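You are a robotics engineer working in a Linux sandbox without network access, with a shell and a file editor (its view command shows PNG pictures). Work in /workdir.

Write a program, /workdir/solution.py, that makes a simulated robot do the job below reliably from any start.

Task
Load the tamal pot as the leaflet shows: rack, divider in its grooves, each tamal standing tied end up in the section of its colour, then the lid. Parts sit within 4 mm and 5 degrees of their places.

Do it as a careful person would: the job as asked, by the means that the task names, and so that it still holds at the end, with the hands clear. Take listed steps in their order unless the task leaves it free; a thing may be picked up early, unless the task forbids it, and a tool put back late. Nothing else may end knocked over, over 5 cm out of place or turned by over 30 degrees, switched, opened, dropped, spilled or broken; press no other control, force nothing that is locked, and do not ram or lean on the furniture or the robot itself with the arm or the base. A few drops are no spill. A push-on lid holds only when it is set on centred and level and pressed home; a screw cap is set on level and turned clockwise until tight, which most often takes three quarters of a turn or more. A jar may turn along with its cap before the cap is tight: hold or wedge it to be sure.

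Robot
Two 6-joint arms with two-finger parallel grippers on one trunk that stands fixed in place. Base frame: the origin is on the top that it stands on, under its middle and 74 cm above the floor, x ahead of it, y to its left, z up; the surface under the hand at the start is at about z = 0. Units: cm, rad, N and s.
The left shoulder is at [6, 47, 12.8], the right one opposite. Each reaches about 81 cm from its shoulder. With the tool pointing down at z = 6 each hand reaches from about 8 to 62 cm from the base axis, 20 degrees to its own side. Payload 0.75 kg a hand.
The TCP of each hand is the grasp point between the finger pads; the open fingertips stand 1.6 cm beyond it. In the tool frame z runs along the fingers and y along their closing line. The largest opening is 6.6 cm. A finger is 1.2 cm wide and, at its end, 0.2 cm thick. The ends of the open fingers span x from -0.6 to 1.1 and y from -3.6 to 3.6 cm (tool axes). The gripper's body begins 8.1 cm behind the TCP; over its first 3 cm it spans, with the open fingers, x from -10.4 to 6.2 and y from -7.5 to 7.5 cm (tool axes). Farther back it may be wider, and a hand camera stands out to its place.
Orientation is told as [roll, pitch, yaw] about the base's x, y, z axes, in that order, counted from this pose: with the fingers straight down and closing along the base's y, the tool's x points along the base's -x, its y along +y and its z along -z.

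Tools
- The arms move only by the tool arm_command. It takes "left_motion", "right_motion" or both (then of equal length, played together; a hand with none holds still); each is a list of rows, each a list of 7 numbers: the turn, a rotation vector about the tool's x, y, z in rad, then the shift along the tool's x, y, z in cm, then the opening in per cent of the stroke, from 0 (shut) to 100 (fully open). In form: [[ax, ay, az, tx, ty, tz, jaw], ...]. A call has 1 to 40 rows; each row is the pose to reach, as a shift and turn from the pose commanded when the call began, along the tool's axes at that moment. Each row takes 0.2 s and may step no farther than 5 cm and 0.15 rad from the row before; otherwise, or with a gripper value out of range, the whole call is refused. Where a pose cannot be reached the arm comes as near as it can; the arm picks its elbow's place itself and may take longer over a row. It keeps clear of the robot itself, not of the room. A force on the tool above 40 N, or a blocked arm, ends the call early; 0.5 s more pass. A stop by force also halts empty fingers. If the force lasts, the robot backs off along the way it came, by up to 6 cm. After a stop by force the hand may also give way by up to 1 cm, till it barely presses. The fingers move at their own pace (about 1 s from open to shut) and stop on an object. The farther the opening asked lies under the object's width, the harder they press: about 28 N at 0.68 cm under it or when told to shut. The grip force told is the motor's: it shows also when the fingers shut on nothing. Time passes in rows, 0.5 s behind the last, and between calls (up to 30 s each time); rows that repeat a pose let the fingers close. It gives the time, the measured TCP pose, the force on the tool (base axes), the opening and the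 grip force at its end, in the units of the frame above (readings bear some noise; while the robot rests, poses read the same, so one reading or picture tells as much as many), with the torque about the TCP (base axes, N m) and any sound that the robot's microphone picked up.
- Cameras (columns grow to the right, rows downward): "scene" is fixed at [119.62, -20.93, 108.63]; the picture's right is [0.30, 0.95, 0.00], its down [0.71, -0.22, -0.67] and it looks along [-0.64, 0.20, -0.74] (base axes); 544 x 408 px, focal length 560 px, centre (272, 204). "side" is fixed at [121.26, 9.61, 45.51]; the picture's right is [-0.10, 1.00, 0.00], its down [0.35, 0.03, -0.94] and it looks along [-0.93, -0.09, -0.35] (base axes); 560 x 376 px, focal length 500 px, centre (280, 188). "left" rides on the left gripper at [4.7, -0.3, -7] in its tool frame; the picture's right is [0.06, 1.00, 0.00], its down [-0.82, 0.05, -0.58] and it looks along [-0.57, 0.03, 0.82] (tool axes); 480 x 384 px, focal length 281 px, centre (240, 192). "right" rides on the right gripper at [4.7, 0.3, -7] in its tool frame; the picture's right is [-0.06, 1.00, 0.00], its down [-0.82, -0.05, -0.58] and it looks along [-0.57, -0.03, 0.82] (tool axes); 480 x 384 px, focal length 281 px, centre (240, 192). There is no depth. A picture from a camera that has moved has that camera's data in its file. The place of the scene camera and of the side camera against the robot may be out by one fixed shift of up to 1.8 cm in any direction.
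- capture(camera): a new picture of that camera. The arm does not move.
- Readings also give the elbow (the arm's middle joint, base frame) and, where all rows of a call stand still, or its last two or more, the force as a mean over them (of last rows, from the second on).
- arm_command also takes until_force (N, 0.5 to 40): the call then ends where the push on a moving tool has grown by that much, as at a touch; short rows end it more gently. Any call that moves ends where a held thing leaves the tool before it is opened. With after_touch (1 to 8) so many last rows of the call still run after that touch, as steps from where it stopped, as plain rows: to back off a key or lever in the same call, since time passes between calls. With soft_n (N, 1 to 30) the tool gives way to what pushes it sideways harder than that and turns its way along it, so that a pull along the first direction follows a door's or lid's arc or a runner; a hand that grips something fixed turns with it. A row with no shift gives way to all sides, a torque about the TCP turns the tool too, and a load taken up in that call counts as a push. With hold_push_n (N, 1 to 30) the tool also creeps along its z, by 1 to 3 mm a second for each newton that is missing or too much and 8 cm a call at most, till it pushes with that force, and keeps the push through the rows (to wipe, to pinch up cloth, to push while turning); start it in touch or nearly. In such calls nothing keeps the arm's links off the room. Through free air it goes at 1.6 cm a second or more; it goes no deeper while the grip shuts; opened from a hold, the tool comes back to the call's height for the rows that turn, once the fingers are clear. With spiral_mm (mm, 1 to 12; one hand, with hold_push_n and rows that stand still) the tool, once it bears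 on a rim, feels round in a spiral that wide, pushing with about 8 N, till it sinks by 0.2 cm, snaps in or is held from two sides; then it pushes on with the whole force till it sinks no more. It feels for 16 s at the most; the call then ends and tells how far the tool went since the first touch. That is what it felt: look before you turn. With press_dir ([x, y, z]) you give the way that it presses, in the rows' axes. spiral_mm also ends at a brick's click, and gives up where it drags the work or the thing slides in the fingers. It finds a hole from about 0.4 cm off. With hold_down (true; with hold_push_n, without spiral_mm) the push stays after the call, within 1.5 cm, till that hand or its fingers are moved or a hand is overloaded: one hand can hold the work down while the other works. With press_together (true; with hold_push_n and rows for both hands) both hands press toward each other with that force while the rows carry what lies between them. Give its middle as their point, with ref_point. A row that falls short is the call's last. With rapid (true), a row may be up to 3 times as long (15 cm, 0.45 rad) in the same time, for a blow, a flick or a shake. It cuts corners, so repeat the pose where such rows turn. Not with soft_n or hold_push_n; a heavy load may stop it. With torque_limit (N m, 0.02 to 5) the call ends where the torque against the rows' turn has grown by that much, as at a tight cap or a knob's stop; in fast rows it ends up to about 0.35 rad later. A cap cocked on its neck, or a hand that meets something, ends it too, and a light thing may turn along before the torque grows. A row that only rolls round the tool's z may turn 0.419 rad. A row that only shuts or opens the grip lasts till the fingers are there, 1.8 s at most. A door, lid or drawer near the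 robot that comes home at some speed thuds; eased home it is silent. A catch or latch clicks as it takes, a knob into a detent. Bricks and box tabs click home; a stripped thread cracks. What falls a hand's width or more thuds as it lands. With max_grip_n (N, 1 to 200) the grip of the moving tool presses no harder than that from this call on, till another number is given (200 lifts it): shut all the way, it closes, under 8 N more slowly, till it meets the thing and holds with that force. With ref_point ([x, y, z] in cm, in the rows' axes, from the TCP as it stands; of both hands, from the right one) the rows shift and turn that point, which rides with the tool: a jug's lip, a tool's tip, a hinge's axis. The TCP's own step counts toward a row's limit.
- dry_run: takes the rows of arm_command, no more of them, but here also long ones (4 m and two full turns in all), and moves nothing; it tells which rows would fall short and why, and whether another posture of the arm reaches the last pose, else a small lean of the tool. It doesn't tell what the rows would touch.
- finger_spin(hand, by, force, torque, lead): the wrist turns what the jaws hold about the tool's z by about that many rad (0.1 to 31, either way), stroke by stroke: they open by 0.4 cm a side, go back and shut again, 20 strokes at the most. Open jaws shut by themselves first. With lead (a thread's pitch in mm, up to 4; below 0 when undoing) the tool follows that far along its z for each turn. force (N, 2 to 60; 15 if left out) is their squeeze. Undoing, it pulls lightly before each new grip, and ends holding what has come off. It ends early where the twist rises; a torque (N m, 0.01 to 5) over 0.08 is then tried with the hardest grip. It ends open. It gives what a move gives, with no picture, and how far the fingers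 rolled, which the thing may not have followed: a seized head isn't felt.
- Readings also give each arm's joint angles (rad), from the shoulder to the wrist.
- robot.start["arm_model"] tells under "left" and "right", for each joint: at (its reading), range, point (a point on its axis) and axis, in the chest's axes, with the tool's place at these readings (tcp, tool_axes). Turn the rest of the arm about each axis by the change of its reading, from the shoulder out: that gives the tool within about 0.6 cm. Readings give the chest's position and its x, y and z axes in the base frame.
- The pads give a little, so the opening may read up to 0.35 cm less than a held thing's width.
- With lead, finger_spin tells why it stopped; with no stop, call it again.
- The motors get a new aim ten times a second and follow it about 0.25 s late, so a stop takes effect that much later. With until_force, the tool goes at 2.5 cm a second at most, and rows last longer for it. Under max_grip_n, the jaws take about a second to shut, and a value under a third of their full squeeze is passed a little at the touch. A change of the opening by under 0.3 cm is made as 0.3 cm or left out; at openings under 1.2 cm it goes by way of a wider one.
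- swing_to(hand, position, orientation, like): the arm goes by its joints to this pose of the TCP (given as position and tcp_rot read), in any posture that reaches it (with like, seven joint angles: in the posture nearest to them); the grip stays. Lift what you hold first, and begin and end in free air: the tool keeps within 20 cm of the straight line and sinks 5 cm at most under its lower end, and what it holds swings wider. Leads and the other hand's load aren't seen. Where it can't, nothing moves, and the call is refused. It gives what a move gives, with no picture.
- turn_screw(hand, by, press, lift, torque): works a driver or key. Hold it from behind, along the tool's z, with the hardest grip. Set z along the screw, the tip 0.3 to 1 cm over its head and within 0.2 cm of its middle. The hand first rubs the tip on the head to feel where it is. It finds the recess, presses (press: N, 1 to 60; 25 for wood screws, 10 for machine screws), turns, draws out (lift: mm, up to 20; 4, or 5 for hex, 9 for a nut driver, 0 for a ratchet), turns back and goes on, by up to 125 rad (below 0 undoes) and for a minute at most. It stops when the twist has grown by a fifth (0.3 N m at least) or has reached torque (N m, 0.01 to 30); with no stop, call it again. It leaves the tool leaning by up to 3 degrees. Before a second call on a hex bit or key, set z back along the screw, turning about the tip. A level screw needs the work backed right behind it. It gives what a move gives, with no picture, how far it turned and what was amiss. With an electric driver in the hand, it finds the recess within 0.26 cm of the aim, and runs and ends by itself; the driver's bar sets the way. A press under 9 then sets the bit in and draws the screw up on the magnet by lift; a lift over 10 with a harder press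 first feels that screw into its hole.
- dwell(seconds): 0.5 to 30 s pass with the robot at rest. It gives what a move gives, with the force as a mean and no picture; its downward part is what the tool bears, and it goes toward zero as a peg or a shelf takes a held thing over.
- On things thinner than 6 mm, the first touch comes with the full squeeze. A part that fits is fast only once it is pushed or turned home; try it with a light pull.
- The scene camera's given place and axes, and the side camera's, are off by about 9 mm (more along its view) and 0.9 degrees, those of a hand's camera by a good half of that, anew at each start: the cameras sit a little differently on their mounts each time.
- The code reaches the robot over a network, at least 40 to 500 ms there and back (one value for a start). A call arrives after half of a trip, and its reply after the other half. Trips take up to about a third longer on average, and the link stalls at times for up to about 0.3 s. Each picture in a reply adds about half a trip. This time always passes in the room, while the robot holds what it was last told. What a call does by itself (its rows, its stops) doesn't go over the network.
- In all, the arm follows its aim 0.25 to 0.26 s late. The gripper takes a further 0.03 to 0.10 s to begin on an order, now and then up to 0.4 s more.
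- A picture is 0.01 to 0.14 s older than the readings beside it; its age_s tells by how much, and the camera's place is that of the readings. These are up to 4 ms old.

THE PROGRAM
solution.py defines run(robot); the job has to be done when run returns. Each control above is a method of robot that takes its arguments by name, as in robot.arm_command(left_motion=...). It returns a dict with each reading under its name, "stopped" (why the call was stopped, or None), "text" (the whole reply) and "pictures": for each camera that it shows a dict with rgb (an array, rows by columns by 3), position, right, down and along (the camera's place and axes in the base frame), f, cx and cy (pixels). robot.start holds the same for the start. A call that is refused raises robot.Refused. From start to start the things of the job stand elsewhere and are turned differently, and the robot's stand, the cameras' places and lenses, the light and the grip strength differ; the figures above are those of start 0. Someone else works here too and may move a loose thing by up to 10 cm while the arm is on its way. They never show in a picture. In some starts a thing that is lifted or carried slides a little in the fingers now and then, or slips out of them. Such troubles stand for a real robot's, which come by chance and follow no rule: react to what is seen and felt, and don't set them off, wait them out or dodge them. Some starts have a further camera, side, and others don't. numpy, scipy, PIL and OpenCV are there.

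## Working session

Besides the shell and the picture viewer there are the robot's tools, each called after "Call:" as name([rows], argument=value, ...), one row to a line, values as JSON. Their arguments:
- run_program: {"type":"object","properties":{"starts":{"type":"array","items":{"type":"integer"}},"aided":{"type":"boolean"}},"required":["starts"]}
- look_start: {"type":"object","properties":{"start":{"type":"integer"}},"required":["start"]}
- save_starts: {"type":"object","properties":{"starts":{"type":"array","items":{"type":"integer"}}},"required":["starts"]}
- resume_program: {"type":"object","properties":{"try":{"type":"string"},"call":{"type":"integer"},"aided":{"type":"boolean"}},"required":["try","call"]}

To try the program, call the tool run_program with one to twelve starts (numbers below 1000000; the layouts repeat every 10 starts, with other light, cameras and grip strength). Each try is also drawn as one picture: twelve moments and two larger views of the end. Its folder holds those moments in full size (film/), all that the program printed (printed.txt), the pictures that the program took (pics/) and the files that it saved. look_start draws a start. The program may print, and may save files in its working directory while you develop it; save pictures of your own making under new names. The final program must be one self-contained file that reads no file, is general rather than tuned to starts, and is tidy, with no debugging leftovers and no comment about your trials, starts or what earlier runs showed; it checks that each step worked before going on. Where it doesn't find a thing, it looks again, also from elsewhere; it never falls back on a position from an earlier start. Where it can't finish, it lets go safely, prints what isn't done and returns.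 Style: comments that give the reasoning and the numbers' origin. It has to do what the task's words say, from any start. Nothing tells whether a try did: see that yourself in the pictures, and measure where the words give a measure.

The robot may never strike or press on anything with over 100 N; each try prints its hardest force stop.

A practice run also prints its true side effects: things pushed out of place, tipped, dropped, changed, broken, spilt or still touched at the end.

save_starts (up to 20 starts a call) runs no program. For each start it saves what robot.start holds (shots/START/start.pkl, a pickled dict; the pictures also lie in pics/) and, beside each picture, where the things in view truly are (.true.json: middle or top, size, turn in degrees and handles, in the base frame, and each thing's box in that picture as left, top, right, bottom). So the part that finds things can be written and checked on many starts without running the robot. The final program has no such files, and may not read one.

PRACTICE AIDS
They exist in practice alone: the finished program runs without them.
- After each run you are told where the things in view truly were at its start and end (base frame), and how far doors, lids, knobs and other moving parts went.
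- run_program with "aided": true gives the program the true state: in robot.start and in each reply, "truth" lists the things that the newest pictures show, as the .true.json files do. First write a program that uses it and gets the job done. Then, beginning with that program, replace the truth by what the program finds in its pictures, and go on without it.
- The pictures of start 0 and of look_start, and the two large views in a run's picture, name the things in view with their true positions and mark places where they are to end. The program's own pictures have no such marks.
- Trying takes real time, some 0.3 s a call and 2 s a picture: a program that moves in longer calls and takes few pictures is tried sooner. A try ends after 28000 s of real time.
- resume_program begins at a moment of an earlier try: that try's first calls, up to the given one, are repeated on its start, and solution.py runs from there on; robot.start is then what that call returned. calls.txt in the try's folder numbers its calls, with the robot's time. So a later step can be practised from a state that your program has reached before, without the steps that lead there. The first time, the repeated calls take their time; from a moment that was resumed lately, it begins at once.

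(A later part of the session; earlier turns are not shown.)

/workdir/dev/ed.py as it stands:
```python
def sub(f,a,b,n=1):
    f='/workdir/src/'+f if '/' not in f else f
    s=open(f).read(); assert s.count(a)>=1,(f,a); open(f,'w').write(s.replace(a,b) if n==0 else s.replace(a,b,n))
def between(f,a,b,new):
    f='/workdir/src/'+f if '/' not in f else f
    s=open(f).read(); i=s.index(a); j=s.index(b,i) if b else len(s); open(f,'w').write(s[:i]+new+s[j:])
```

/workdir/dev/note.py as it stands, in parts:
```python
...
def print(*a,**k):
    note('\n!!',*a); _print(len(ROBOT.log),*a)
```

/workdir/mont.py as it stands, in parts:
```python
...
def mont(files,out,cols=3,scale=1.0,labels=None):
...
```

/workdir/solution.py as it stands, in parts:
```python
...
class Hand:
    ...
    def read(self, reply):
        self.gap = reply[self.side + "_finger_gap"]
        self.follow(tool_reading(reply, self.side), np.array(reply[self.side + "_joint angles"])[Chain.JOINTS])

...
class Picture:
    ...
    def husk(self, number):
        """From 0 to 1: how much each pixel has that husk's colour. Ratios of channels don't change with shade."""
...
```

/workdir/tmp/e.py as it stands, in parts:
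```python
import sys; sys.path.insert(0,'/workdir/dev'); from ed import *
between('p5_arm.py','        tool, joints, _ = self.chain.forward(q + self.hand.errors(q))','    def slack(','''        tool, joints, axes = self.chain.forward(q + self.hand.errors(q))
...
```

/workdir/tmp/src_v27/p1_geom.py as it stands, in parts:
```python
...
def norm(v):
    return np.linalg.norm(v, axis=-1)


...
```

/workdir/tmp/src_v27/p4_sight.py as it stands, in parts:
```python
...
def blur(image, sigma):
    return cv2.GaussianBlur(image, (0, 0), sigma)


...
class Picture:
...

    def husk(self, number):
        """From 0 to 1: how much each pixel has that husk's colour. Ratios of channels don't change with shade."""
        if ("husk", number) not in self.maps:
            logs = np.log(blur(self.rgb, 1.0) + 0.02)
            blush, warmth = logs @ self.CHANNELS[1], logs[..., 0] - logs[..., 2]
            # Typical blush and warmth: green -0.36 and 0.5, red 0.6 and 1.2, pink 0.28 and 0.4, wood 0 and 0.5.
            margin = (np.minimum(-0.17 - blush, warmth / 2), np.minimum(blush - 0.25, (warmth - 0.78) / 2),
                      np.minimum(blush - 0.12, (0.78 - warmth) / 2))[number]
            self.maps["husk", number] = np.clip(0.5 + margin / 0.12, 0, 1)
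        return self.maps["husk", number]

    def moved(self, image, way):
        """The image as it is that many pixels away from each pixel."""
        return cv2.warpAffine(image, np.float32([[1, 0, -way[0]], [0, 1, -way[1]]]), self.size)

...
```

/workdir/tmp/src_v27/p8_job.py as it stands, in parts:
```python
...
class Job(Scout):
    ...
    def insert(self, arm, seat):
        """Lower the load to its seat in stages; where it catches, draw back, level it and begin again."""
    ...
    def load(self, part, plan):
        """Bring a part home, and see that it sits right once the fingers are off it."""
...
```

```bash
cd /workdir && cat > dev/colours.py <<'E'
import pickle,numpy as np,cv2,glob,re
out=[]
for run in sorted(glob.glob('/workdir/runs/02[4578]*')+glob.glob('/workdir/runs/018*')):
    D=pickle.load(open(run+'/log.pkl','rb')); L=D['log']
    for i,(n,k,r) in enumerate(L):
        if n!='capture' or k['camera'] not in('left','right') or isinstance(r,str): continue
        side=k['camera']
        prev=next((x[2] for x in L[:i][::-1] if x[0]!='capture' and not isinstance(x[2],str)),None)
        if not prev or not 2.3<prev[side+'_finger_gap']<2.9 or prev[side+'_gripper_force']<3 or prev[side+'_gripper_force']>9: continue
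        pos=np.array(prev[side+'_position'])
        T=[t for t in r.get('truth',[]) if 'tamal' in t['name'] and t['size'][2]<11 and t['size'][2]>10]
        if not T: continue
        t=min(T,key=lambda t:np.linalg.norm(np.array(t['centre'])+[0,0,4]-pos))
        if np.linalg.norm(np.array(t['centre'])+[0,0,4]-pos)>3.5: continue
        b=cv2.GaussianBlur(r['pictures'][side]['rgb'].astype(np.float32)/255,(0,0),1.0)
        out.append((run[-10:],i+1,side,t['name'].split()[0],b[70:130:6,228:266:6].reshape(-1,3)))
pickle.dump(out,open('/workdir/tmp/colours.pkl','wb')); print(len(out))
E
python dev/colours.py && python - <<'E'
import pickle,numpy as np
np.set_printoptions(precision=2,suppress=True,linewidth=200)
S=pickle.load(open('/workdir/tmp/colours.pkl','rb')); C=np.array([0.85,-1.35,0.5])
for col in ('pink','red','green'):
    P=np.vstack([s[4] for s in S if s[3]==col]); l=np.log(P+.02); bl=l@C; w=l[:,0]-l[:,2]
    print(col)
    for lo,hi in zip([0,.1,.2,.3,.4,.5,.6,.7,.8,.85,.9,.93,.96,.98],[.1,.2,.3,.4,.5,.6,.7,.8,.85,.9,.93,.96,.98,1.01]):
        m=(P.max(1)>=lo)&(P.max(1)<hi)
        if m.sum()>20: print('  ',lo,m.sum(),(np.median(P[m],axis=0)*255).round(),'blush',np.percentile(bl[m],[3,20,50,80,97]),'warm',np.percentile(w[m],[3,20,50,80,97]))
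E
```

```text
568
pink
   0.1 21 [41. 22. 22.] blush [0.41 0.42 0.51 0.57 0.6 ] warm [0.43 0.55 0.61 0.65 0.69]
   0.2 87 [70. 41. 40.] blush [0.34 0.38 0.43 0.48 0.51] warm [0.31 0.4  0.49 0.55 0.61]
   0.3 747 [93. 58. 57.] blush [0.25 0.31 0.38 0.42 0.46] warm [0.29 0.37 0.43 0.52 0.61]
   0.4 1877 [116.  75.  74.] blush [0.24 0.31 0.35 0.38 0.42] warm [0.3  0.35 0.43 0.51 0.57]
   0.5 1991 [139.  92.  90.] blush [0.23 0.29 0.33 0.36 0.4 ] warm [0.25 0.34 0.42 0.48 0.54]
   0.6 1426 [165. 114. 111.] blush [0.2  0.26 0.3  0.33 0.37] warm [0.21 0.31 0.38 0.45 0.5 ]
   0.7 2378 [191. 138. 137.] blush [0.17 0.23 0.27 0.3  0.34] warm [0.15 0.28 0.31 0.4  0.47]
   0.8 815 [210. 152. 149.] blush [0.15 0.2  0.26 0.28 0.31] warm [0.1  0.15 0.34 0.4  0.44]
   0.85 720 [221. 160. 154.] blush [0.07 0.18 0.26 0.28 0.29] warm [0.1  0.17 0.36 0.38 0.41]
   0.9 356 [233. 201. 194.] blush [0.06 0.08 0.1  0.26 0.28] warm [0.1  0.15 0.18 0.37 0.4 ]
   0.93 93 [240. 203. 210.] blush [0.07 0.14 0.16 0.18 0.27] warm [0.1  0.11 0.12 0.28 0.38]
   0.96 122 [248. 215. 204.] blush [0.06 0.07 0.09 0.13 0.17] warm [0.14 0.15 0.19 0.24 0.28]
red
   0 1039 [12.  3.  2.] blush [0.07 0.29 0.55 0.74 0.91] warm [0.11 0.4  0.82 1.12 1.37]
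   0.1 641 [35. 11.  8.] blush [0.47 0.57 0.66 0.78 0.9 ] warm [0.73 0.96 1.13 1.32 1.54]
   0.2 777 [67. 24. 18.] blush [0.52 0.59 0.66 0.73 0.81] warm [0.83 0.99 1.09 1.27 1.45]
   0.3 2420 [90. 33. 25.] blush [0.52 0.62 0.67 0.73 0.78] warm [0.82 1.01 1.15 1.31 1.43]
   0.4 2807 [115.  44.  33.] blush [0.49 0.58 0.65 0.69 0.73] warm [0.79 0.94 1.12 1.31 1.42]
   0.5 2592 [139.  55.  42.] blush [0.48 0.55 0.63 0.67 0.71] warm [0.72 0.96 1.15 1.29 1.39]
   0.6 2612 [166.  70.  55.] blush [0.51 0.55 0.58 0.63 0.67] warm [0.78 0.88 1.03 1.24 1.37]
   0.7 680 [190.  81.  59.] blush [0.48 0.52 0.55 0.58 0.62] warm [0.81 0.95 1.11 1.22 1.31]
   0.8 138 [208.  95.  71.] blush [0.44 0.46 0.5  0.54 0.57] warm [0.87 0.96 1.04 1.12 1.23]
   0.85 208 [226. 104.  76.] blush [0.43 0.46 0.49 0.52 0.55] warm [0.9  0.98 1.05 1.14 1.21]
   0.9 182 [234. 116.  87.] blush [0.39 0.42 0.44 0.46 0.5 ] warm [0.84 0.89 0.95 1.   1.06]
   0.93 44 [238. 119.  89.] blush [0.41 0.42 0.43 0.45 0.47] warm [0.88 0.91 0.95 1.   1.02]
green
   0 1534 [13. 17.  6.] blush [-0.71 -0.58 -0.49 -0.4  -0.24] warm [0.17 0.36 0.48 0.58 0.67]
   0.1 5035 [35. 41. 19.] blush [-0.6  -0.52 -0.45 -0.4  -0.33] warm [0.29 0.43 0.53 0.61 0.68]
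   0.2 4842 [53. 61. 29.] blush [-0.57 -0.48 -0.44 -0.41 -0.35] warm [0.28 0.46 0.56 0.62 0.68]
   0.3 1995 [77. 90. 46.] blush [-0.53 -0.47 -0.43 -0.4  -0.34] warm [0.24 0.4  0.51 0.59 0.64]
   0.4 757 [ 94. 107.  60.] blush [-0.48 -0.43 -0.4  -0.36 -0.23] warm [0.14 0.22 0.4  0.51 0.57]
   0.5 315 [124. 139.  82.] blush [-0.45 -0.42 -0.39 -0.34 -0.18] warm [0.17 0.24 0.4  0.53 0.56]
   0.6 404 [151. 163.  91.] blush [-0.39 -0.37 -0.35 -0.32 -0.22] warm [0.32 0.46 0.5  0.53 0.55]
   0.7 75 [170. 182. 105.] blush [-0.37 -0.34 -0.32 -0.3  -0.07] warm [-0.15  0.43  0.47  0.49  0.52]
```

```bash
cd /workdir && python - <<'E'
import pickle,numpy as np,cv2,glob
np.set_printoptions(precision=2,suppress=True,linewidth=200)
S=pickle.load(open('/workdir/tmp/colours.pkl','rb')); C=np.array([0.85,-1.35,0.5])
# background: hand pictures of the lid/rack picks (wood, steel, paper, table)
B=[]
for f in glob.glob('runs/02[678]*/pics/*_right.png')[::12]:
    b=cv2.GaussianBlur(cv2.imread(f)[...,::-1].astype(np.float32)/255,(0,0),1.0); B.append(b[5:130:8,5::12].reshape(-1,3))
B=np.vstack(B); print(B.shape)
for k,pole in ((0,1.1),(0.15,1.02),(0.25,1.03),(0.3,1.05),(0.4,1.1)):
    f=lambda P:np.log(P+.02)-k*np.log(pole-P)
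    print('k',k,pole)
    for col,P in (('pink',np.vstack([s[4] for s in S if s[3]=='pink'])),('red',np.vstack([s[4] for s in S if s[3]=='red'])),('back',B)):
        l=f(P); bl=l@C; w=l[:,0]-l[:,2]; row=''
        for lo,hi in ((.2,.4),(.4,.6),(.6,.8),(.8,.9),(.9,.95),(.95,1.01)):
            m=(P.max(1)>=lo)&(P.max(1)<hi)
            if m.sum()>10: row+=' | %s w%s'%(np.percentile(bl[m],[5,50] if col!='back' else [50,95]),np.percentile(w[m],[5,95]))
        print(' ',col,row)
E
```

```text
(62080, 3)
k 0 1.1
  pink  | [0.27 0.38] w[0.3  0.59] | [0.25 0.34] w[0.3  0.55] | [0.19 0.28] w[0.2  0.47] | [0.1  0.26] w[0.1  0.42] | [0.06 0.15] w[0.1  0.39] | [0.06 0.1 ] w[0.12 0.28]
  red  | [0.54 0.67] w[0.87 1.4 ] | [0.5  0.64] w[0.79 1.38] | [0.51 0.58] w[0.8  1.33] | [0.44 0.49] w[0.91 1.2 ] | [0.4  0.44] w[0.85 1.04]
  back  | [-0.01  0.51] w[-0.25  1.1 ] | [-0.01  0.06] w[-0.34  0.78] | [-0.01  0.03] w[-0.13  0.66] | [-0.02  0.01] w[0.11 0.61] | [-0.03 -0.  ] w[0.1  0.57] | [-0.03 -0.  ] w[0.   0.55]
k 0.15 1.02
  pink  | [0.28 0.41] w[0.32 0.63] | [0.28 0.38] w[0.33 0.6 ] | [0.24 0.35] w[0.24 0.57] | [0.16 0.37] w[0.17 0.57] | [0.13 0.27] w[0.2  0.61] | [0.18 0.26] w[0.26 0.53]
  red  | [0.57 0.7 ] w[0.91 1.45] | [0.55 0.69] w[0.86 1.47] | [0.6  0.67] w[0.91 1.47] | [0.58 0.66] w[1.12 1.44] | [0.59 0.64] w[1.13 1.33]
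  back  | [-0.01  0.53] w[-0.27  1.14] | [-0.01  0.07] w[-0.37  0.85] | [0.01 0.06] w[-0.16  0.77] | [0.01 0.05] w[0.17 0.79] | [0.02 0.06] w[0.19 0.84] | [0.06 0.13] w[0.03 0.92]
k 0.25 1.03
  pink  | [0.3  0.42] w[0.34 0.65] | [0.3 0.4] w[0.35 0.63] | [0.28 0.39] w[0.28 0.63] | [0.2  0.43] w[0.2  0.66] | [0.17 0.34] w[0.25 0.73] | [0.23 0.34] w[0.33 0.67]
  red  | [0.59 0.72] w[0.93 1.49] | [0.58 0.73] w[0.9  1.52] | [0.65 0.72] w[0.98 1.56] | [0.66 0.76] w[1.23 1.59] | [0.7  0.77] w[1.29 1.51]
  back  | [-0.    0.55] w[-0.28  1.17] | [-0.01  0.08] w[-0.4   0.89] | [0.02 0.07] w[-0.18  0.85] | [0.03 0.07] w[0.21 0.9 ] | [0.05 0.09] w[0.25 0.99] | [0.1  0.18] w[0.03 1.12]
k 0.3 1.05
  pink  | [0.3  0.43] w[0.34 0.66] | [0.3  0.41] w[0.36 0.64] | [0.29 0.41] w[0.29 0.65] | [0.2  0.45] w[0.21 0.69] | [0.18 0.35] w[0.26 0.76] | [0.22 0.34] w[0.34 0.68]
  red  | [0.59 0.73] w[0.94 1.5 ] | [0.59 0.74] w[0.92 1.55] | [0.67 0.75] w[1.01 1.59] | [0.69 0.79] w[1.28 1.64] | [0.73 0.8 ] w[1.34 1.56]
  back  | [-0.    0.56] w[-0.29  1.18] | [-0.01  0.08] w[-0.41  0.91] | [0.02 0.08] w[-0.19  0.88] | [0.03 0.08] w[0.22 0.94] | [0.05 0.09] w[0.25 1.03] | [0.09 0.15] w[0.03 1.13]
k 0.4 1.1
  pink  | [0.31 0.44] w[0.35 0.68] | [0.32 0.43] w[0.37 0.66] | [0.3  0.43] w[0.31 0.69] | [0.21 0.48] w[0.22 0.73] | [0.18 0.36] w[0.27 0.79] | [0.21 0.33] w[0.33 0.68]
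  red  | [0.61 0.75] w[0.96 1.52] | [0.62 0.77] w[0.95 1.59] | [0.7  0.78] w[1.05 1.65] | [0.73 0.84] w[1.34 1.72] | [0.77 0.84] w[1.4  1.63]
  back  | [-0.    0.57] w[-0.3   1.19] | [-0.    0.08] w[-0.43  0.94] | [0.03 0.09] w[-0.2   0.92] | [0.03 0.08] w[0.23 0.99] | [0.04 0.08] w[0.26 1.07] | [0.06 0.11] w[0.02 1.14]
```

```bash
cd /workdir && cat dev/ed.py; cp -r src tmp/src_v28; export OPENBLAS_NUM_THREADS=1; python dev/evalset.py; python - <<'E'
import sys; sys.path.insert(0,'/workdir/dev')
from ed import *
sub('src/p4_sight.py','''            logs = np.log(blur(self.rgb, 1.0) + 0.02)
            blush, warmth = logs @ self.CHANNELS[1], logs[..., 0] - logs[..., 2]
            # Typical blush and warmth: green -0.36 and 0.5, red 0.6 and 1.2, pink 0.28 and 0.4, wood 0 and 0.5.
            margin = (np.minimum(-0.17 - blush, warmth / 2), np.minimum(blush - 0.25, (warmth - 0.78) / 2),
                      np.minimum(blush - 0.12, (0.78 - warmth) / 2))[number]
''','''            soft = blur(self.rgb, 1.0)
            # The second term undoes the cameras' squeeze of the highlights, which washes pink out.
            logs = np.log(soft + 0.02) - 0.4 * np.log(1.1 - soft)
            blush, warmth = logs @ self.CHANNELS[1], logs[..., 0] - logs[..., 2]
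            # Typical blush and warmth: green -0.45 and 0.55, red 0.75 and 1.3, pink 0.4 and 0.5, wood 0.03 and 0.6.
            margin = (np.minimum(-0.17 - blush, warmth / 2), np.minimum(blush - 0.3, (warmth - 0.86) / 2),
                      np.minimum(blush - 0.16, (0.86 - warmth) / 2))[number]
''')
E
./mk.sh; python dev/evalset.py
```

```text
def sub(f,a,b,n=1):
    f='/workdir/src/'+f if '/' not in f else f
    s=open(f).read(); assert s.count(a)>=1,(f,a); open(f,'w').write(s.replace(a,b) if n==0 else s.replace(a,b,n))
def between(f,a,b,new):
    f='/workdir/src/'+f if '/' not in f else f
    s=open(f).read(); i=s.index(a); j=s.index(b,i) if b else len(s); open(f,'w').write(s[:i]+new+s[j:])
('0', 'home-far') 9 score [0.27 0.35 0.44] share [0.65 0.73 0.79 0.81] su [0.4 0.9] move [0.05 0.12]
('0', 'home-near') 9 score [0.34 0.37 0.49] share [0.6  0.71 0.79 0.82] su [1.6 2.4] move [0.28 0.4 ]
('0', 'load-far') 29 score [0.13 0.3  0.52] share [0.61 0.68 0.79 0.9 ] su [0.5 1.7] move [0.05 0.26]
('0', 'load-near') 29 score [0.24 0.33 0.48] share [0.34 0.64 0.76 0.8 ] su [1.1 2.5] move [0.11 0.5 ]
('0', 'tray-far') 10 score [0.42 0.44 0.6 ] share [0.71 0.72 0.8  0.9 ] su [0.7 1.6] move [0.06 0.26]
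('0', 'tray-near') 19 score [0.6  0.64 0.7 ] share [0.73 0.78 0.81 0.86] su [1.3 2.2] move [0.23 0.49]
('2', 'home-far') 1 score [0.48 0.48 0.48] share [0.79 0.79 0.79 0.79] su [0.6 0.6] move [0.03 0.03]
('2', 'home-near') 1 score [0.47 0.47 0.47] share [0.79 0.79 0.79 0.79] su [1.1 1.1] move [0.18 0.18]
('2', 'load-far') 3 score [0.29 0.32 0.44] share [0.45 0.46 0.46 0.66] su [0.7 0.9] move [0.14 0.15]
('2', 'load-near') 3 score [0.45 0.47 0.54] share [0.67 0.71 0.84 0.86] su [1.4 1.7] move [0.15 0.16]
('2', 'tray-far') 32 score [0.31 0.37 0.6 ] share [0.26 0.37 0.73 0.79] su [0.8 2.4] move [0.11 0.49]
('2', 'tray-near') 5 score [0.58 0.58 0.59] share [0.78 0.78 0.79 0.83] su [1.9 2.5] move [0.4  0.51]
('5', 'home-far') 3 score [0.51 0.53 0.59] share [0.65 0.69 0.82 0.89] su [0.4 0.6] move [0.02 0.06]
('5', 'home-near') 3 score [0.23 0.26 0.36] share [0.74 0.75 0.78 0.81] su [1.4 1.5] move [0.27 0.28]
('5', 'load-far') 8 score [0.35 0.39 0.58] share [0.59 0.63 0.73 0.81] su [0.6 1.3] move [0.06 0.12]
('5', 'load-near') 8 score [0.38 0.45 0.52] share [0.66 0.7  0.8  0.88] su [1.1 1.7] move [0.15 0.21]
('5', 'tray-far') 26 score [0.44 0.46 0.59] share [0.41 0.67 0.81 0.87] su [0.8 1.9] move [0.06 0.41]
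('5', 'tray-near') 18 score [0.53 0.55 0.61] share [0.69 0.76 0.82 0.9 ] su [1.3 1.9] move [0.22 0.35]
('0', 'home-far') 9 score [0.27 0.35 0.45] share [0.65 0.72 0.79 0.83] su [0.4 1. ] move [0.05 0.12]
('0', 'home-near') 9 score [0.36 0.4  0.46] share [0.63 0.69 0.78 0.83] su [1.6 2.4] move [0.26 0.41]
('0', 'load-far') 29 score [0.16 0.32 0.53] share [0.54 0.7  0.78 0.9 ] su [0.5 1.4] move [0.06 0.27]
('0', 'load-near') 29 score [0.22 0.31 0.47] share [0.3  0.68 0.75 0.8 ] su [1.1 2.3] move [0.11 0.45]
('0', 'tray-far') 10 score [0.27 0.35 0.6 ] share [0.69 0.71 0.82 0.9 ] su [0.7 1.6] move [0.07 0.26]
('0', 'tray-near') 19 score [0.57 0.6  0.67] share [0.73 0.78 0.81 0.87] su [1.3 2.8] move [0.24 0.49]
('2', 'home-far') 1 score [0.45 0.45 0.45] share [0.69 0.69 0.69 0.69] su [0.8 0.8] move [0.16 0.16]
('2', 'home-near') 1 score [0.42 0.42 0.42] share [0.79 0.79 0.79 0.79] su [1.1 1.1] move [0.19 0.19]
('2', 'load-far') 3 score [0.31 0.33 0.43] share [0.43 0.43 0.46 0.64] su [0.7 1.1] move [0.15 0.15]
('2', 'load-near') 3 score [0.44 0.46 0.53] share [0.73 0.75 0.82 0.84] su [1.5 1.7] move [0.15 0.16]
('2', 'tray-far') 32 score [0.3  0.36 0.59] share [0.26 0.38 0.71 0.8 ] su [0.8 2.2] move [0.12 0.45]
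('2', 'tray-near') 5 score [0.53 0.53 0.55] share [0.76 0.77 0.83 0.88] su [2.  2.6] move [0.41 0.52]
('5', 'home-far') 3 score [0.51 0.52 0.56] share [0.61 0.65 0.82 0.87] su [0.5 0.5] move [0.02 0.07]
('5', 'home-near') 3 score [0.19 0.21 0.31] share [0.26 0.36 0.74 0.81] su [1.4 2.4] move [0.27 0.53]
('5', 'load-far') 8 score [0.34 0.38 0.59] share [0.57 0.62 0.73 0.81] su [0.5 1.3] move [0.07 0.12]
('5', 'load-near') 8 score [0.34 0.4  0.49] share [0.68 0.73 0.79 0.88] su [1.1 1.7] move [0.15 0.21]
('5', 'tray-far') 26 score [0.3  0.37 0.59] share [0.41 0.72 0.81 0.87] su [0.8 2.2] move [0.05 0.45]
('5', 'tray-near') 18 score [0.31 0.34 0.57] share [0.75 0.78 0.83 0.9 ] su [1.4 1.9] move [0.23 0.37]
```

```bash
cd /workdir && cat > dev/masks.py <<'E'
import sys,pickle,glob,numpy as np,cv2,os
sys.path.insert(0,'/workdir'); from mont import mont
G={}; exec(compile(open('/workdir/solution.py').read().split('# ---- development wrapper')[0],'solution.py','exec'),G)
def overlay(data):
    p=G['Picture'](data,None); im=data['rgb'][...,::-1].astype(float)
    g=im.mean(2,keepdims=True)*0.6*np.ones(3)
    for k,c in enumerate(((0,255,0),(0,0,255),(255,0,255))):
        h=p.husk(k)[...,None]; g=g*(1-h)+h*np.array(c)
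    return np.hstack([im,g]).astype(np.uint8)
if __name__=='__main__':
    ims=[];labs=[]
    for a in sys.argv[1:]:
        name,n=a.split(':'); D=pickle.load(open(glob.glob(f'/workdir/runs/{name}*')[0]+'/log.pkl','rb')); L=D['log']
        i=int(n)-1 if int(n)>0 else [i for i,x in enumerate(L) if x[0]=='capture' and x[1]['camera']=='left'][int(n)]
        ims.append(overlay(L[i][2]['pictures'][L[i][1]['camera']])[:260]); labs.append(a)
    mont(ims,'/workdir/tmp/m.png',2,0.8,labs)
E
python dev/masks.py 028_start3:631 028_start3:635 026_start20:-1 026_start21:-1 026_start22:-1 026_start23:-1 026_start24:-1 026_start25:-1 026_start26:-1 026_start28:-1 026_start7:-1 026_start8:-1
```

```text
(no output)
```

View /workdir/tmp/m.png

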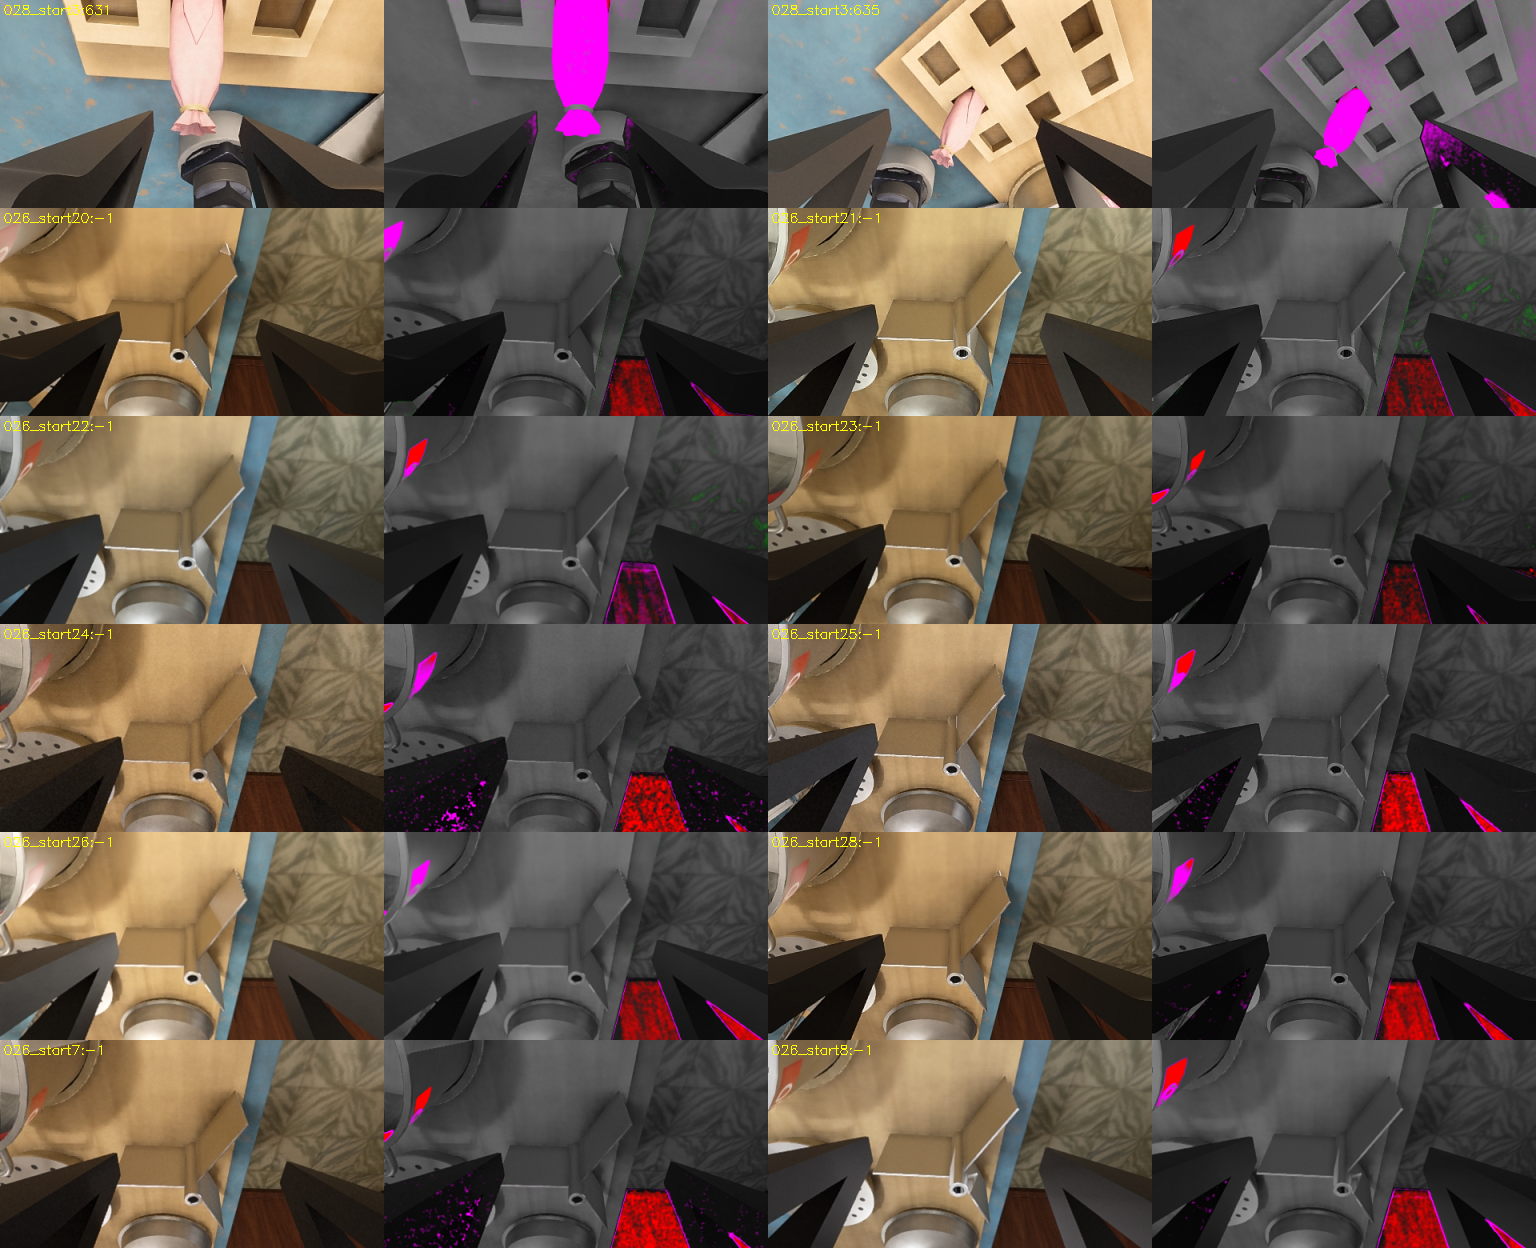

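```bash
cd /workdir && python dev/masks.py 026_start20:-2 026_start21:-2 026_start22:-2 026_start23:-2 026_start24:-2 026_start25:-2 026_start26:-2 026_start28:-2 026_start7:-2 026_start8:-2 018_start5:60 026_start9:-2 2>&1 | tail -1;  python - <<'E'
import pickle
D=pickle.load(open('/workdir/runs/026_start20/log.pkl','rb'))
print([(i+1,x[1]['camera']) for i,x in enumerate(D['log']) if x[0]=='capture'])
E
```

```text
[(5, 'right'), (7, 'right'), (9, 'right'), (11, 'left'), (13, 'left'), (15, 'left'), (17, 'left'), (19, 'left'), (21, 'left'), (22, 'scene'), (24, 'left'), (26, 'left'), (28, 'left'), (29, 'scene'), (31, 'right'), (33, 'left'), (35, 'right')]
```

```bash
cd /workdir && python dev/masks.py 026_start20:-4 026_start21:-4 026_start22:-4 026_start23:-4 026_start24:-4 026_start25:-4 026_start26:-4 026_start28:-4 026_start7:-4 026_start8:-4 027_start5:-100 026_start9:-4 2>&1 | tail -1
```

```text
(no output)
```

View /workdir/tmp/m.png

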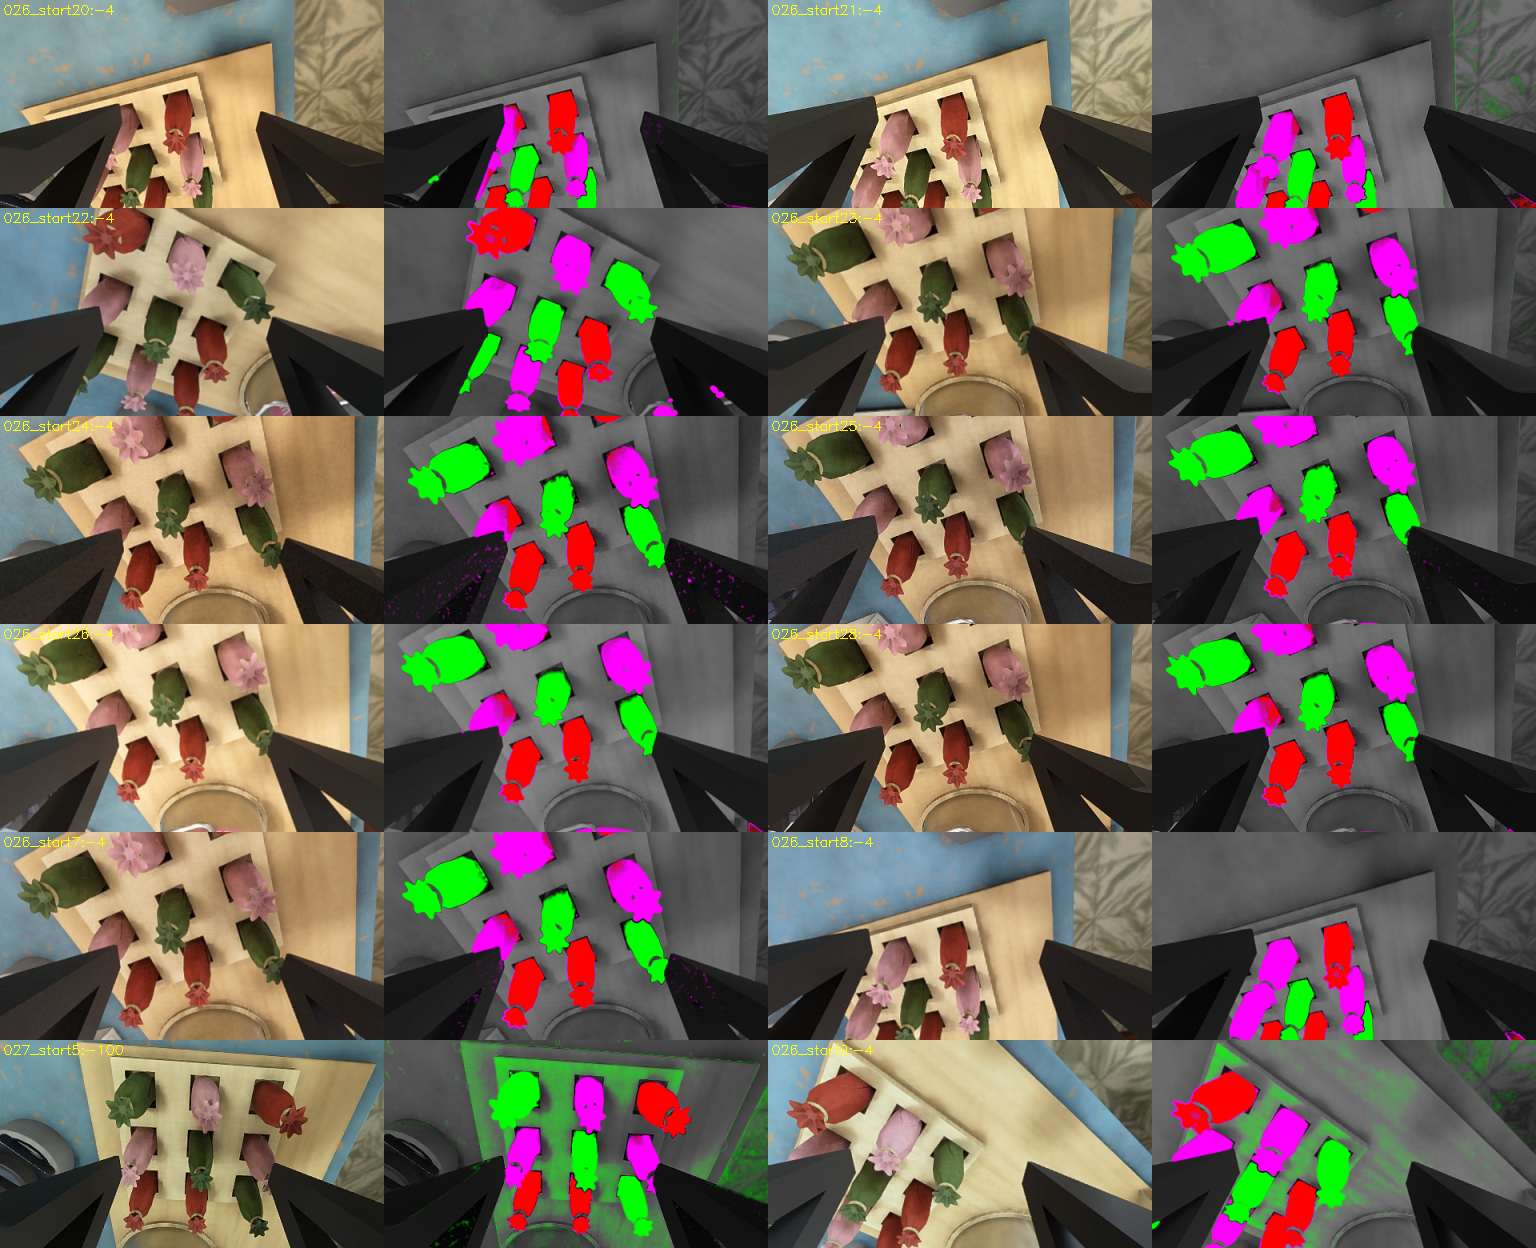

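```bash
cd /workdir && python - <<'E'
import pickle,numpy as np,cv2,glob
np.set_printoptions(precision=2,suppress=True,linewidth=200)
C=np.array([0.85,-1.35,0.5])
for run in sorted(glob.glob('runs/02[678]*')):
    if run[-10:] in('027_start2','027_start3','027_start6','027_start7','026_start3'): continue
    L=pickle.load(open(run+'/log.pkl','rb'))['log']; row=run[5:]
    for cam in('left','right','scene'):
        v=[]
        for n,k,r in L:
            if n=='capture' and k['camera']==cam:
                s=cv2.GaussianBlur(r['pictures'][cam]['rgb'].astype(np.float32)/255,(0,0),1)[::4,::4]
                l=np.log(s+.02)-.4*np.log(1.1-s); b=l@C; w=l[...,0]-l[...,2]
                m=(np.abs(b)<0.18)&(w>0)&(s[...,1]>0.3)
                v.append((np.median(b[m]),m.mean()))
        v=np.array(v); row+=' | %s %s f%.2f'%(cam[0],np.percentile(v[:,0],[0,10,50,90,100]),v[:,1].min())
    print(row)
E
```

```text
026_start20 | l [0.01 0.02 0.02 0.03 0.05] f0.43 | r [-0.01 -0.01 -0.    0.    0.01] f0.39 | s [-0.04 -0.04 -0.04 -0.04 -0.04] f0.55
026_start21 | l [-0.04 -0.04 -0.03 -0.02 -0.02] f0.41 | r [-0.01 -0.01 -0.01 -0.01 -0.01] f0.38 | s [-0.05 -0.05 -0.05 -0.05 -0.05] f0.58
026_start22 | l [-0.02 -0.02 -0.02 -0.01 -0.01] f0.33 | r [-0.04 -0.04 -0.03 -0.03 -0.03] f0.38 | s [-0.01 -0.01 -0.01 -0.01 -0.01] f0.59
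026_start23 | l [-0.01 -0.01  0.    0.    0.  ] f0.41 | r [0.   0.01 0.01 0.01 0.01] f0.36 | s [-0.02 -0.02 -0.02 -0.02 -0.02] f0.53
026_start24 | l [0.04 0.05 0.05 0.06 0.06] f0.39 | r [-0.01 -0.01  0.    0.01  0.01] f0.48 | s [-0.05 -0.05 -0.05 -0.05 -0.05] f0.59
026_start25 | l [0.03 0.03 0.04 0.04 0.04] f0.40 | r [0.05 0.05 0.06 0.06 0.06] f0.39 | s [-0.01 -0.01 -0.01 -0.01 -0.01] f0.59
026_start26 | l [0.02 0.02 0.03 0.03 0.03] f0.45 | r [0.01 0.01 0.01 0.01 0.02] f0.47 | s [-0.07 -0.07 -0.07 -0.07 -0.07] f0.59
026_start28 | l [0.03 0.03 0.03 0.04 0.05] f0.43 | r [0.05 0.05 0.05 0.06 0.06] f0.44 | s [0.01 0.01 0.01 0.01 0.01] f0.60
026_start7 | l [0.04 0.04 0.05 0.06 0.06] f0.44 | r [0.   0.   0.01 0.01 0.01] f0.45 | s [-0.03 -0.03 -0.03 -0.03 -0.03] f0.61
026_start8 | l [0.01 0.01 0.02 0.02 0.02] f0.41 | r [0.05 0.06 0.06 0.06 0.06] f0.34 | s [0. 0. 0. 0. 0.] f0.49
026_start9 | l [-0.1  -0.1  -0.08 -0.06 -0.05] f0.32 | r [0.01 0.01 0.02 0.02 0.02] f0.44 | s [-0.02 -0.02 -0.02 -0.02 -0.02] f0.66
027_start5 | l [-0.13 -0.12 -0.1  -0.09 -0.08] f0.13 | r [0.01 0.02 0.03 0.04 0.04] f0.31 | s [-0.04 -0.04 -0.04 -0.04 -0.04] f0.52
027_start8 | l [-0.    0.    0.02  0.03  0.04] f0.14 | r [0.05 0.05 0.06 0.07 0.07] f0.17 | s [-0.   -0.    0.    0.    0.01] f0.49
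028_start2 | l [-0.05 -0.04 -0.02 -0.01  0.  ] f0.18 | r [-0.02 -0.01  0.    0.01  0.02] f0.27 | s [-0.04 -0.04 -0.04 -0.04 -0.04] f0.55
028_start3 | l [0.02 0.05 0.06 0.08 0.1 ] f0.12 | r [-0.01  0.01  0.02  0.04  0.05] f0.36 | s [-0.02 -0.02 -0.01 -0.01 -0.01] f0.60
028_start4 | l [-0.02 -0.01  0.    0.01  0.02] f0.11 | r [0.05 0.06 0.07 0.08 0.09] f0.17 | s [-0.03 -0.02 -0.02 -0.02 -0.02] f0.51
028_start6 | l [0.01 0.02 0.03 0.05 0.07] f0.16 | r [0.03 0.03 0.04 0.05 0.06] f0.19 | s [-0.01 -0.01 -0.01 -0.   -0.  ] f0.51
028_start7 | l [0.03 0.04 0.05 0.07 0.08] f0.15 | r [-0.01 -0.    0.01  0.02  0.03] f0.32 | s [-0.03 -0.03 -0.03 -0.03 -0.03] f0.61
028_start9 | l [-0.11 -0.1  -0.07 -0.05 -0.02] f0.08 | r [0.   0.01 0.03 0.04 0.05] f0.29 | s [-0.02 -0.02 -0.01 -0.01 -0.01] f0.66
```

```bash
cd /workdir && python - <<'E'
import sys; sys.path.insert(0,'/workdir/dev')
from ed import *
between('p4_sight.py','    def husk(self, number):','    def moved(self','''    @functools.cached_property
    def husks(self):
        """For each husk, from 0 to 1: how much each pixel has its colour. Ratios of channels don't change with shade."""
        soft = blur(self.rgb, 1.0)
        # The second term undoes the cameras' squeeze of the highlights, which washes pink out.
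        logs = np.log(soft + 0.02) - 0.4 * np.log(1.1 - soft)
        blush, warmth = logs @ self.CHANNELS[1], logs[..., 0] - logs[..., 2]
        # Wood, steel and paper have no blush, so theirs is the camera's tint.
        plain = (np.abs(blush) < 0.18) & (warmth > 0) & (soft[..., 1] > 0.3)
        blush -= np.median(np.r_[blush[plain], np.zeros(2000)])
        # Typical blush and warmth: green -0.45 and 0.55, red 0.75 and 1.25, pink 0.4 and 0.5.
        deep = (blush + warmth / 2 - 0.92) / 2
        margins = np.minimum(-0.19 - blush, warmth / 2), np.minimum(blush - 0.3, deep), np.minimum(blush - 0.14, -deep)
        return np.clip(0.5 + np.array(margins) / 0.12, 0, 1)

''')
import re
s=open('/workdir/src/p4_sight.py').read()
s=re.sub(r'\.husk\(([^()]*)\)',r'.husks[\1]',s); open('/workdir/src/p4_sight.py','w').write(s)
for f in('dev/evalset.py','dev/masks.py'):
    s=open('/workdir/'+f).read(); s=re.sub(r'\.husk\(([^()]*)\)',r'.husks[\1]',s); open('/workdir/'+f,'w').write(s)
E
grep -n "husks\[" src/*; ./mk.sh; OPENBLAS_NUM_THREADS=1 python dev/evalset.py;  python dev/masks.py 028_start3:631 028_start3:635 026_start22:-4 026_start24:-4 027_start5:-100 026_start9:-4 028_start4:296 028_start4:295 028_start3:615 028_start3:614 028_start9:-30 028_start3:224 2>&1 | tail -1
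```

```text
src/p4_sight.py:109:                match = self.husks[kind - HUSK]
src/p4_sight.py:117:                inside, outside = (self.moved(self.husks[kind - HUSK_EDGE], (k * c, k * s)) for k in (-2.5, 1.5))
src/p4_sight.py:140:                husk = sample(self.husks[kind - HUSK_EDGE], line[kinds == kind])[..., 0]
src/p4_sight.py:297:        husk = np.array([picture.husks[tamal.number][picture.cells(picture.project(cells))] > 0.5 for picture in pictures])
('0', 'home-far') 9 score [0.33 0.36 0.44] share [0.68 0.74 0.79 0.83] su [0.4 1.3] move [0.04 0.12]
('0', 'home-near') 9 score [0.34 0.4  0.47] share [0.52 0.69 0.79 0.84] su [1.6 2.4] move [0.29 0.41]
('0', 'load-far') 29 score [0.21 0.36 0.52] share [0.56 0.64 0.79 0.89] su [0.5 1.4] move [0.05 0.27]
('0', 'load-near') 29 score [0.22 0.31 0.55] share [0.26 0.59 0.77 0.82] su [1.1 2.2] move [0.11 0.45]
('0', 'tray-far') 10 score [0.51 0.52 0.61] share [0.58 0.69 0.8  0.9 ] su [0.8 1.6] move [0.06 0.3 ]
('0', 'tray-near') 19 score [0.55 0.61 0.69] share [0.73 0.78 0.83 0.89] su [1.4 2.2] move [0.24 0.49]
('2', 'home-far') 1 score [0.47 0.47 0.47] share [0.79 0.79 0.79 0.79] su [0.6 0.6] move [0.03 0.03]
('2', 'home-near') 1 score [0.52 0.52 0.52] share [0.73 0.73 0.73 0.73] su [1.1 1.1] move [0.2 0.2]
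('2', 'load-far') 3 score [0.3  0.33 0.45] share [0.43 0.43 0.46 0.64] su [0.7 1. ] move [0.1  0.16]
('2', 'load-near') 3 score [0.49 0.5  0.56] share [0.7  0.71 0.75 0.77] su [1.1 1.6] move [0.14 0.15]
('2', 'tray-far') 32 score [0.32 0.37 0.6 ] share [0.26 0.37 0.71 0.81] su [0.8 2.5] move [0.13 0.5 ]
('2', 'tray-near') 5 score [0.58 0.59 0.61] share [0.76 0.77 0.78 0.84] su [1.9 2.6] move [0.41 0.52]
('5', 'home-far') 3 score [0.48 0.48 0.48] share [0.65 0.69 0.82 0.87] su [0.6 0.6] move [0.04 0.07]
('5', 'home-near') 3 score [0.51 0.51 0.53] share [0.77 0.78 0.82 0.85] su [1.3 1.4] move [0.25 0.26]
('5', 'load-far') 8 score [0.33 0.36 0.59] share [0.57 0.57 0.7  0.82] su [0.6 1.4] move [0.06 0.12]
('5', 'load-near') 8 score [0.46 0.48 0.63] share [0.66 0.7  0.77 0.81] su [1.2 1.8] move [0.14 0.23]
('5', 'tray-far') 26 score [0.32 0.5  0.61] share [0.46 0.69 0.82 0.89] su [0.7 2. ] move [0.06 0.44]
('5', 'tray-near') 18 score [0.61 0.63 0.71] share [0.65 0.74 0.82 0.86] su [1.2 1.6] move [0.2  0.35]
```

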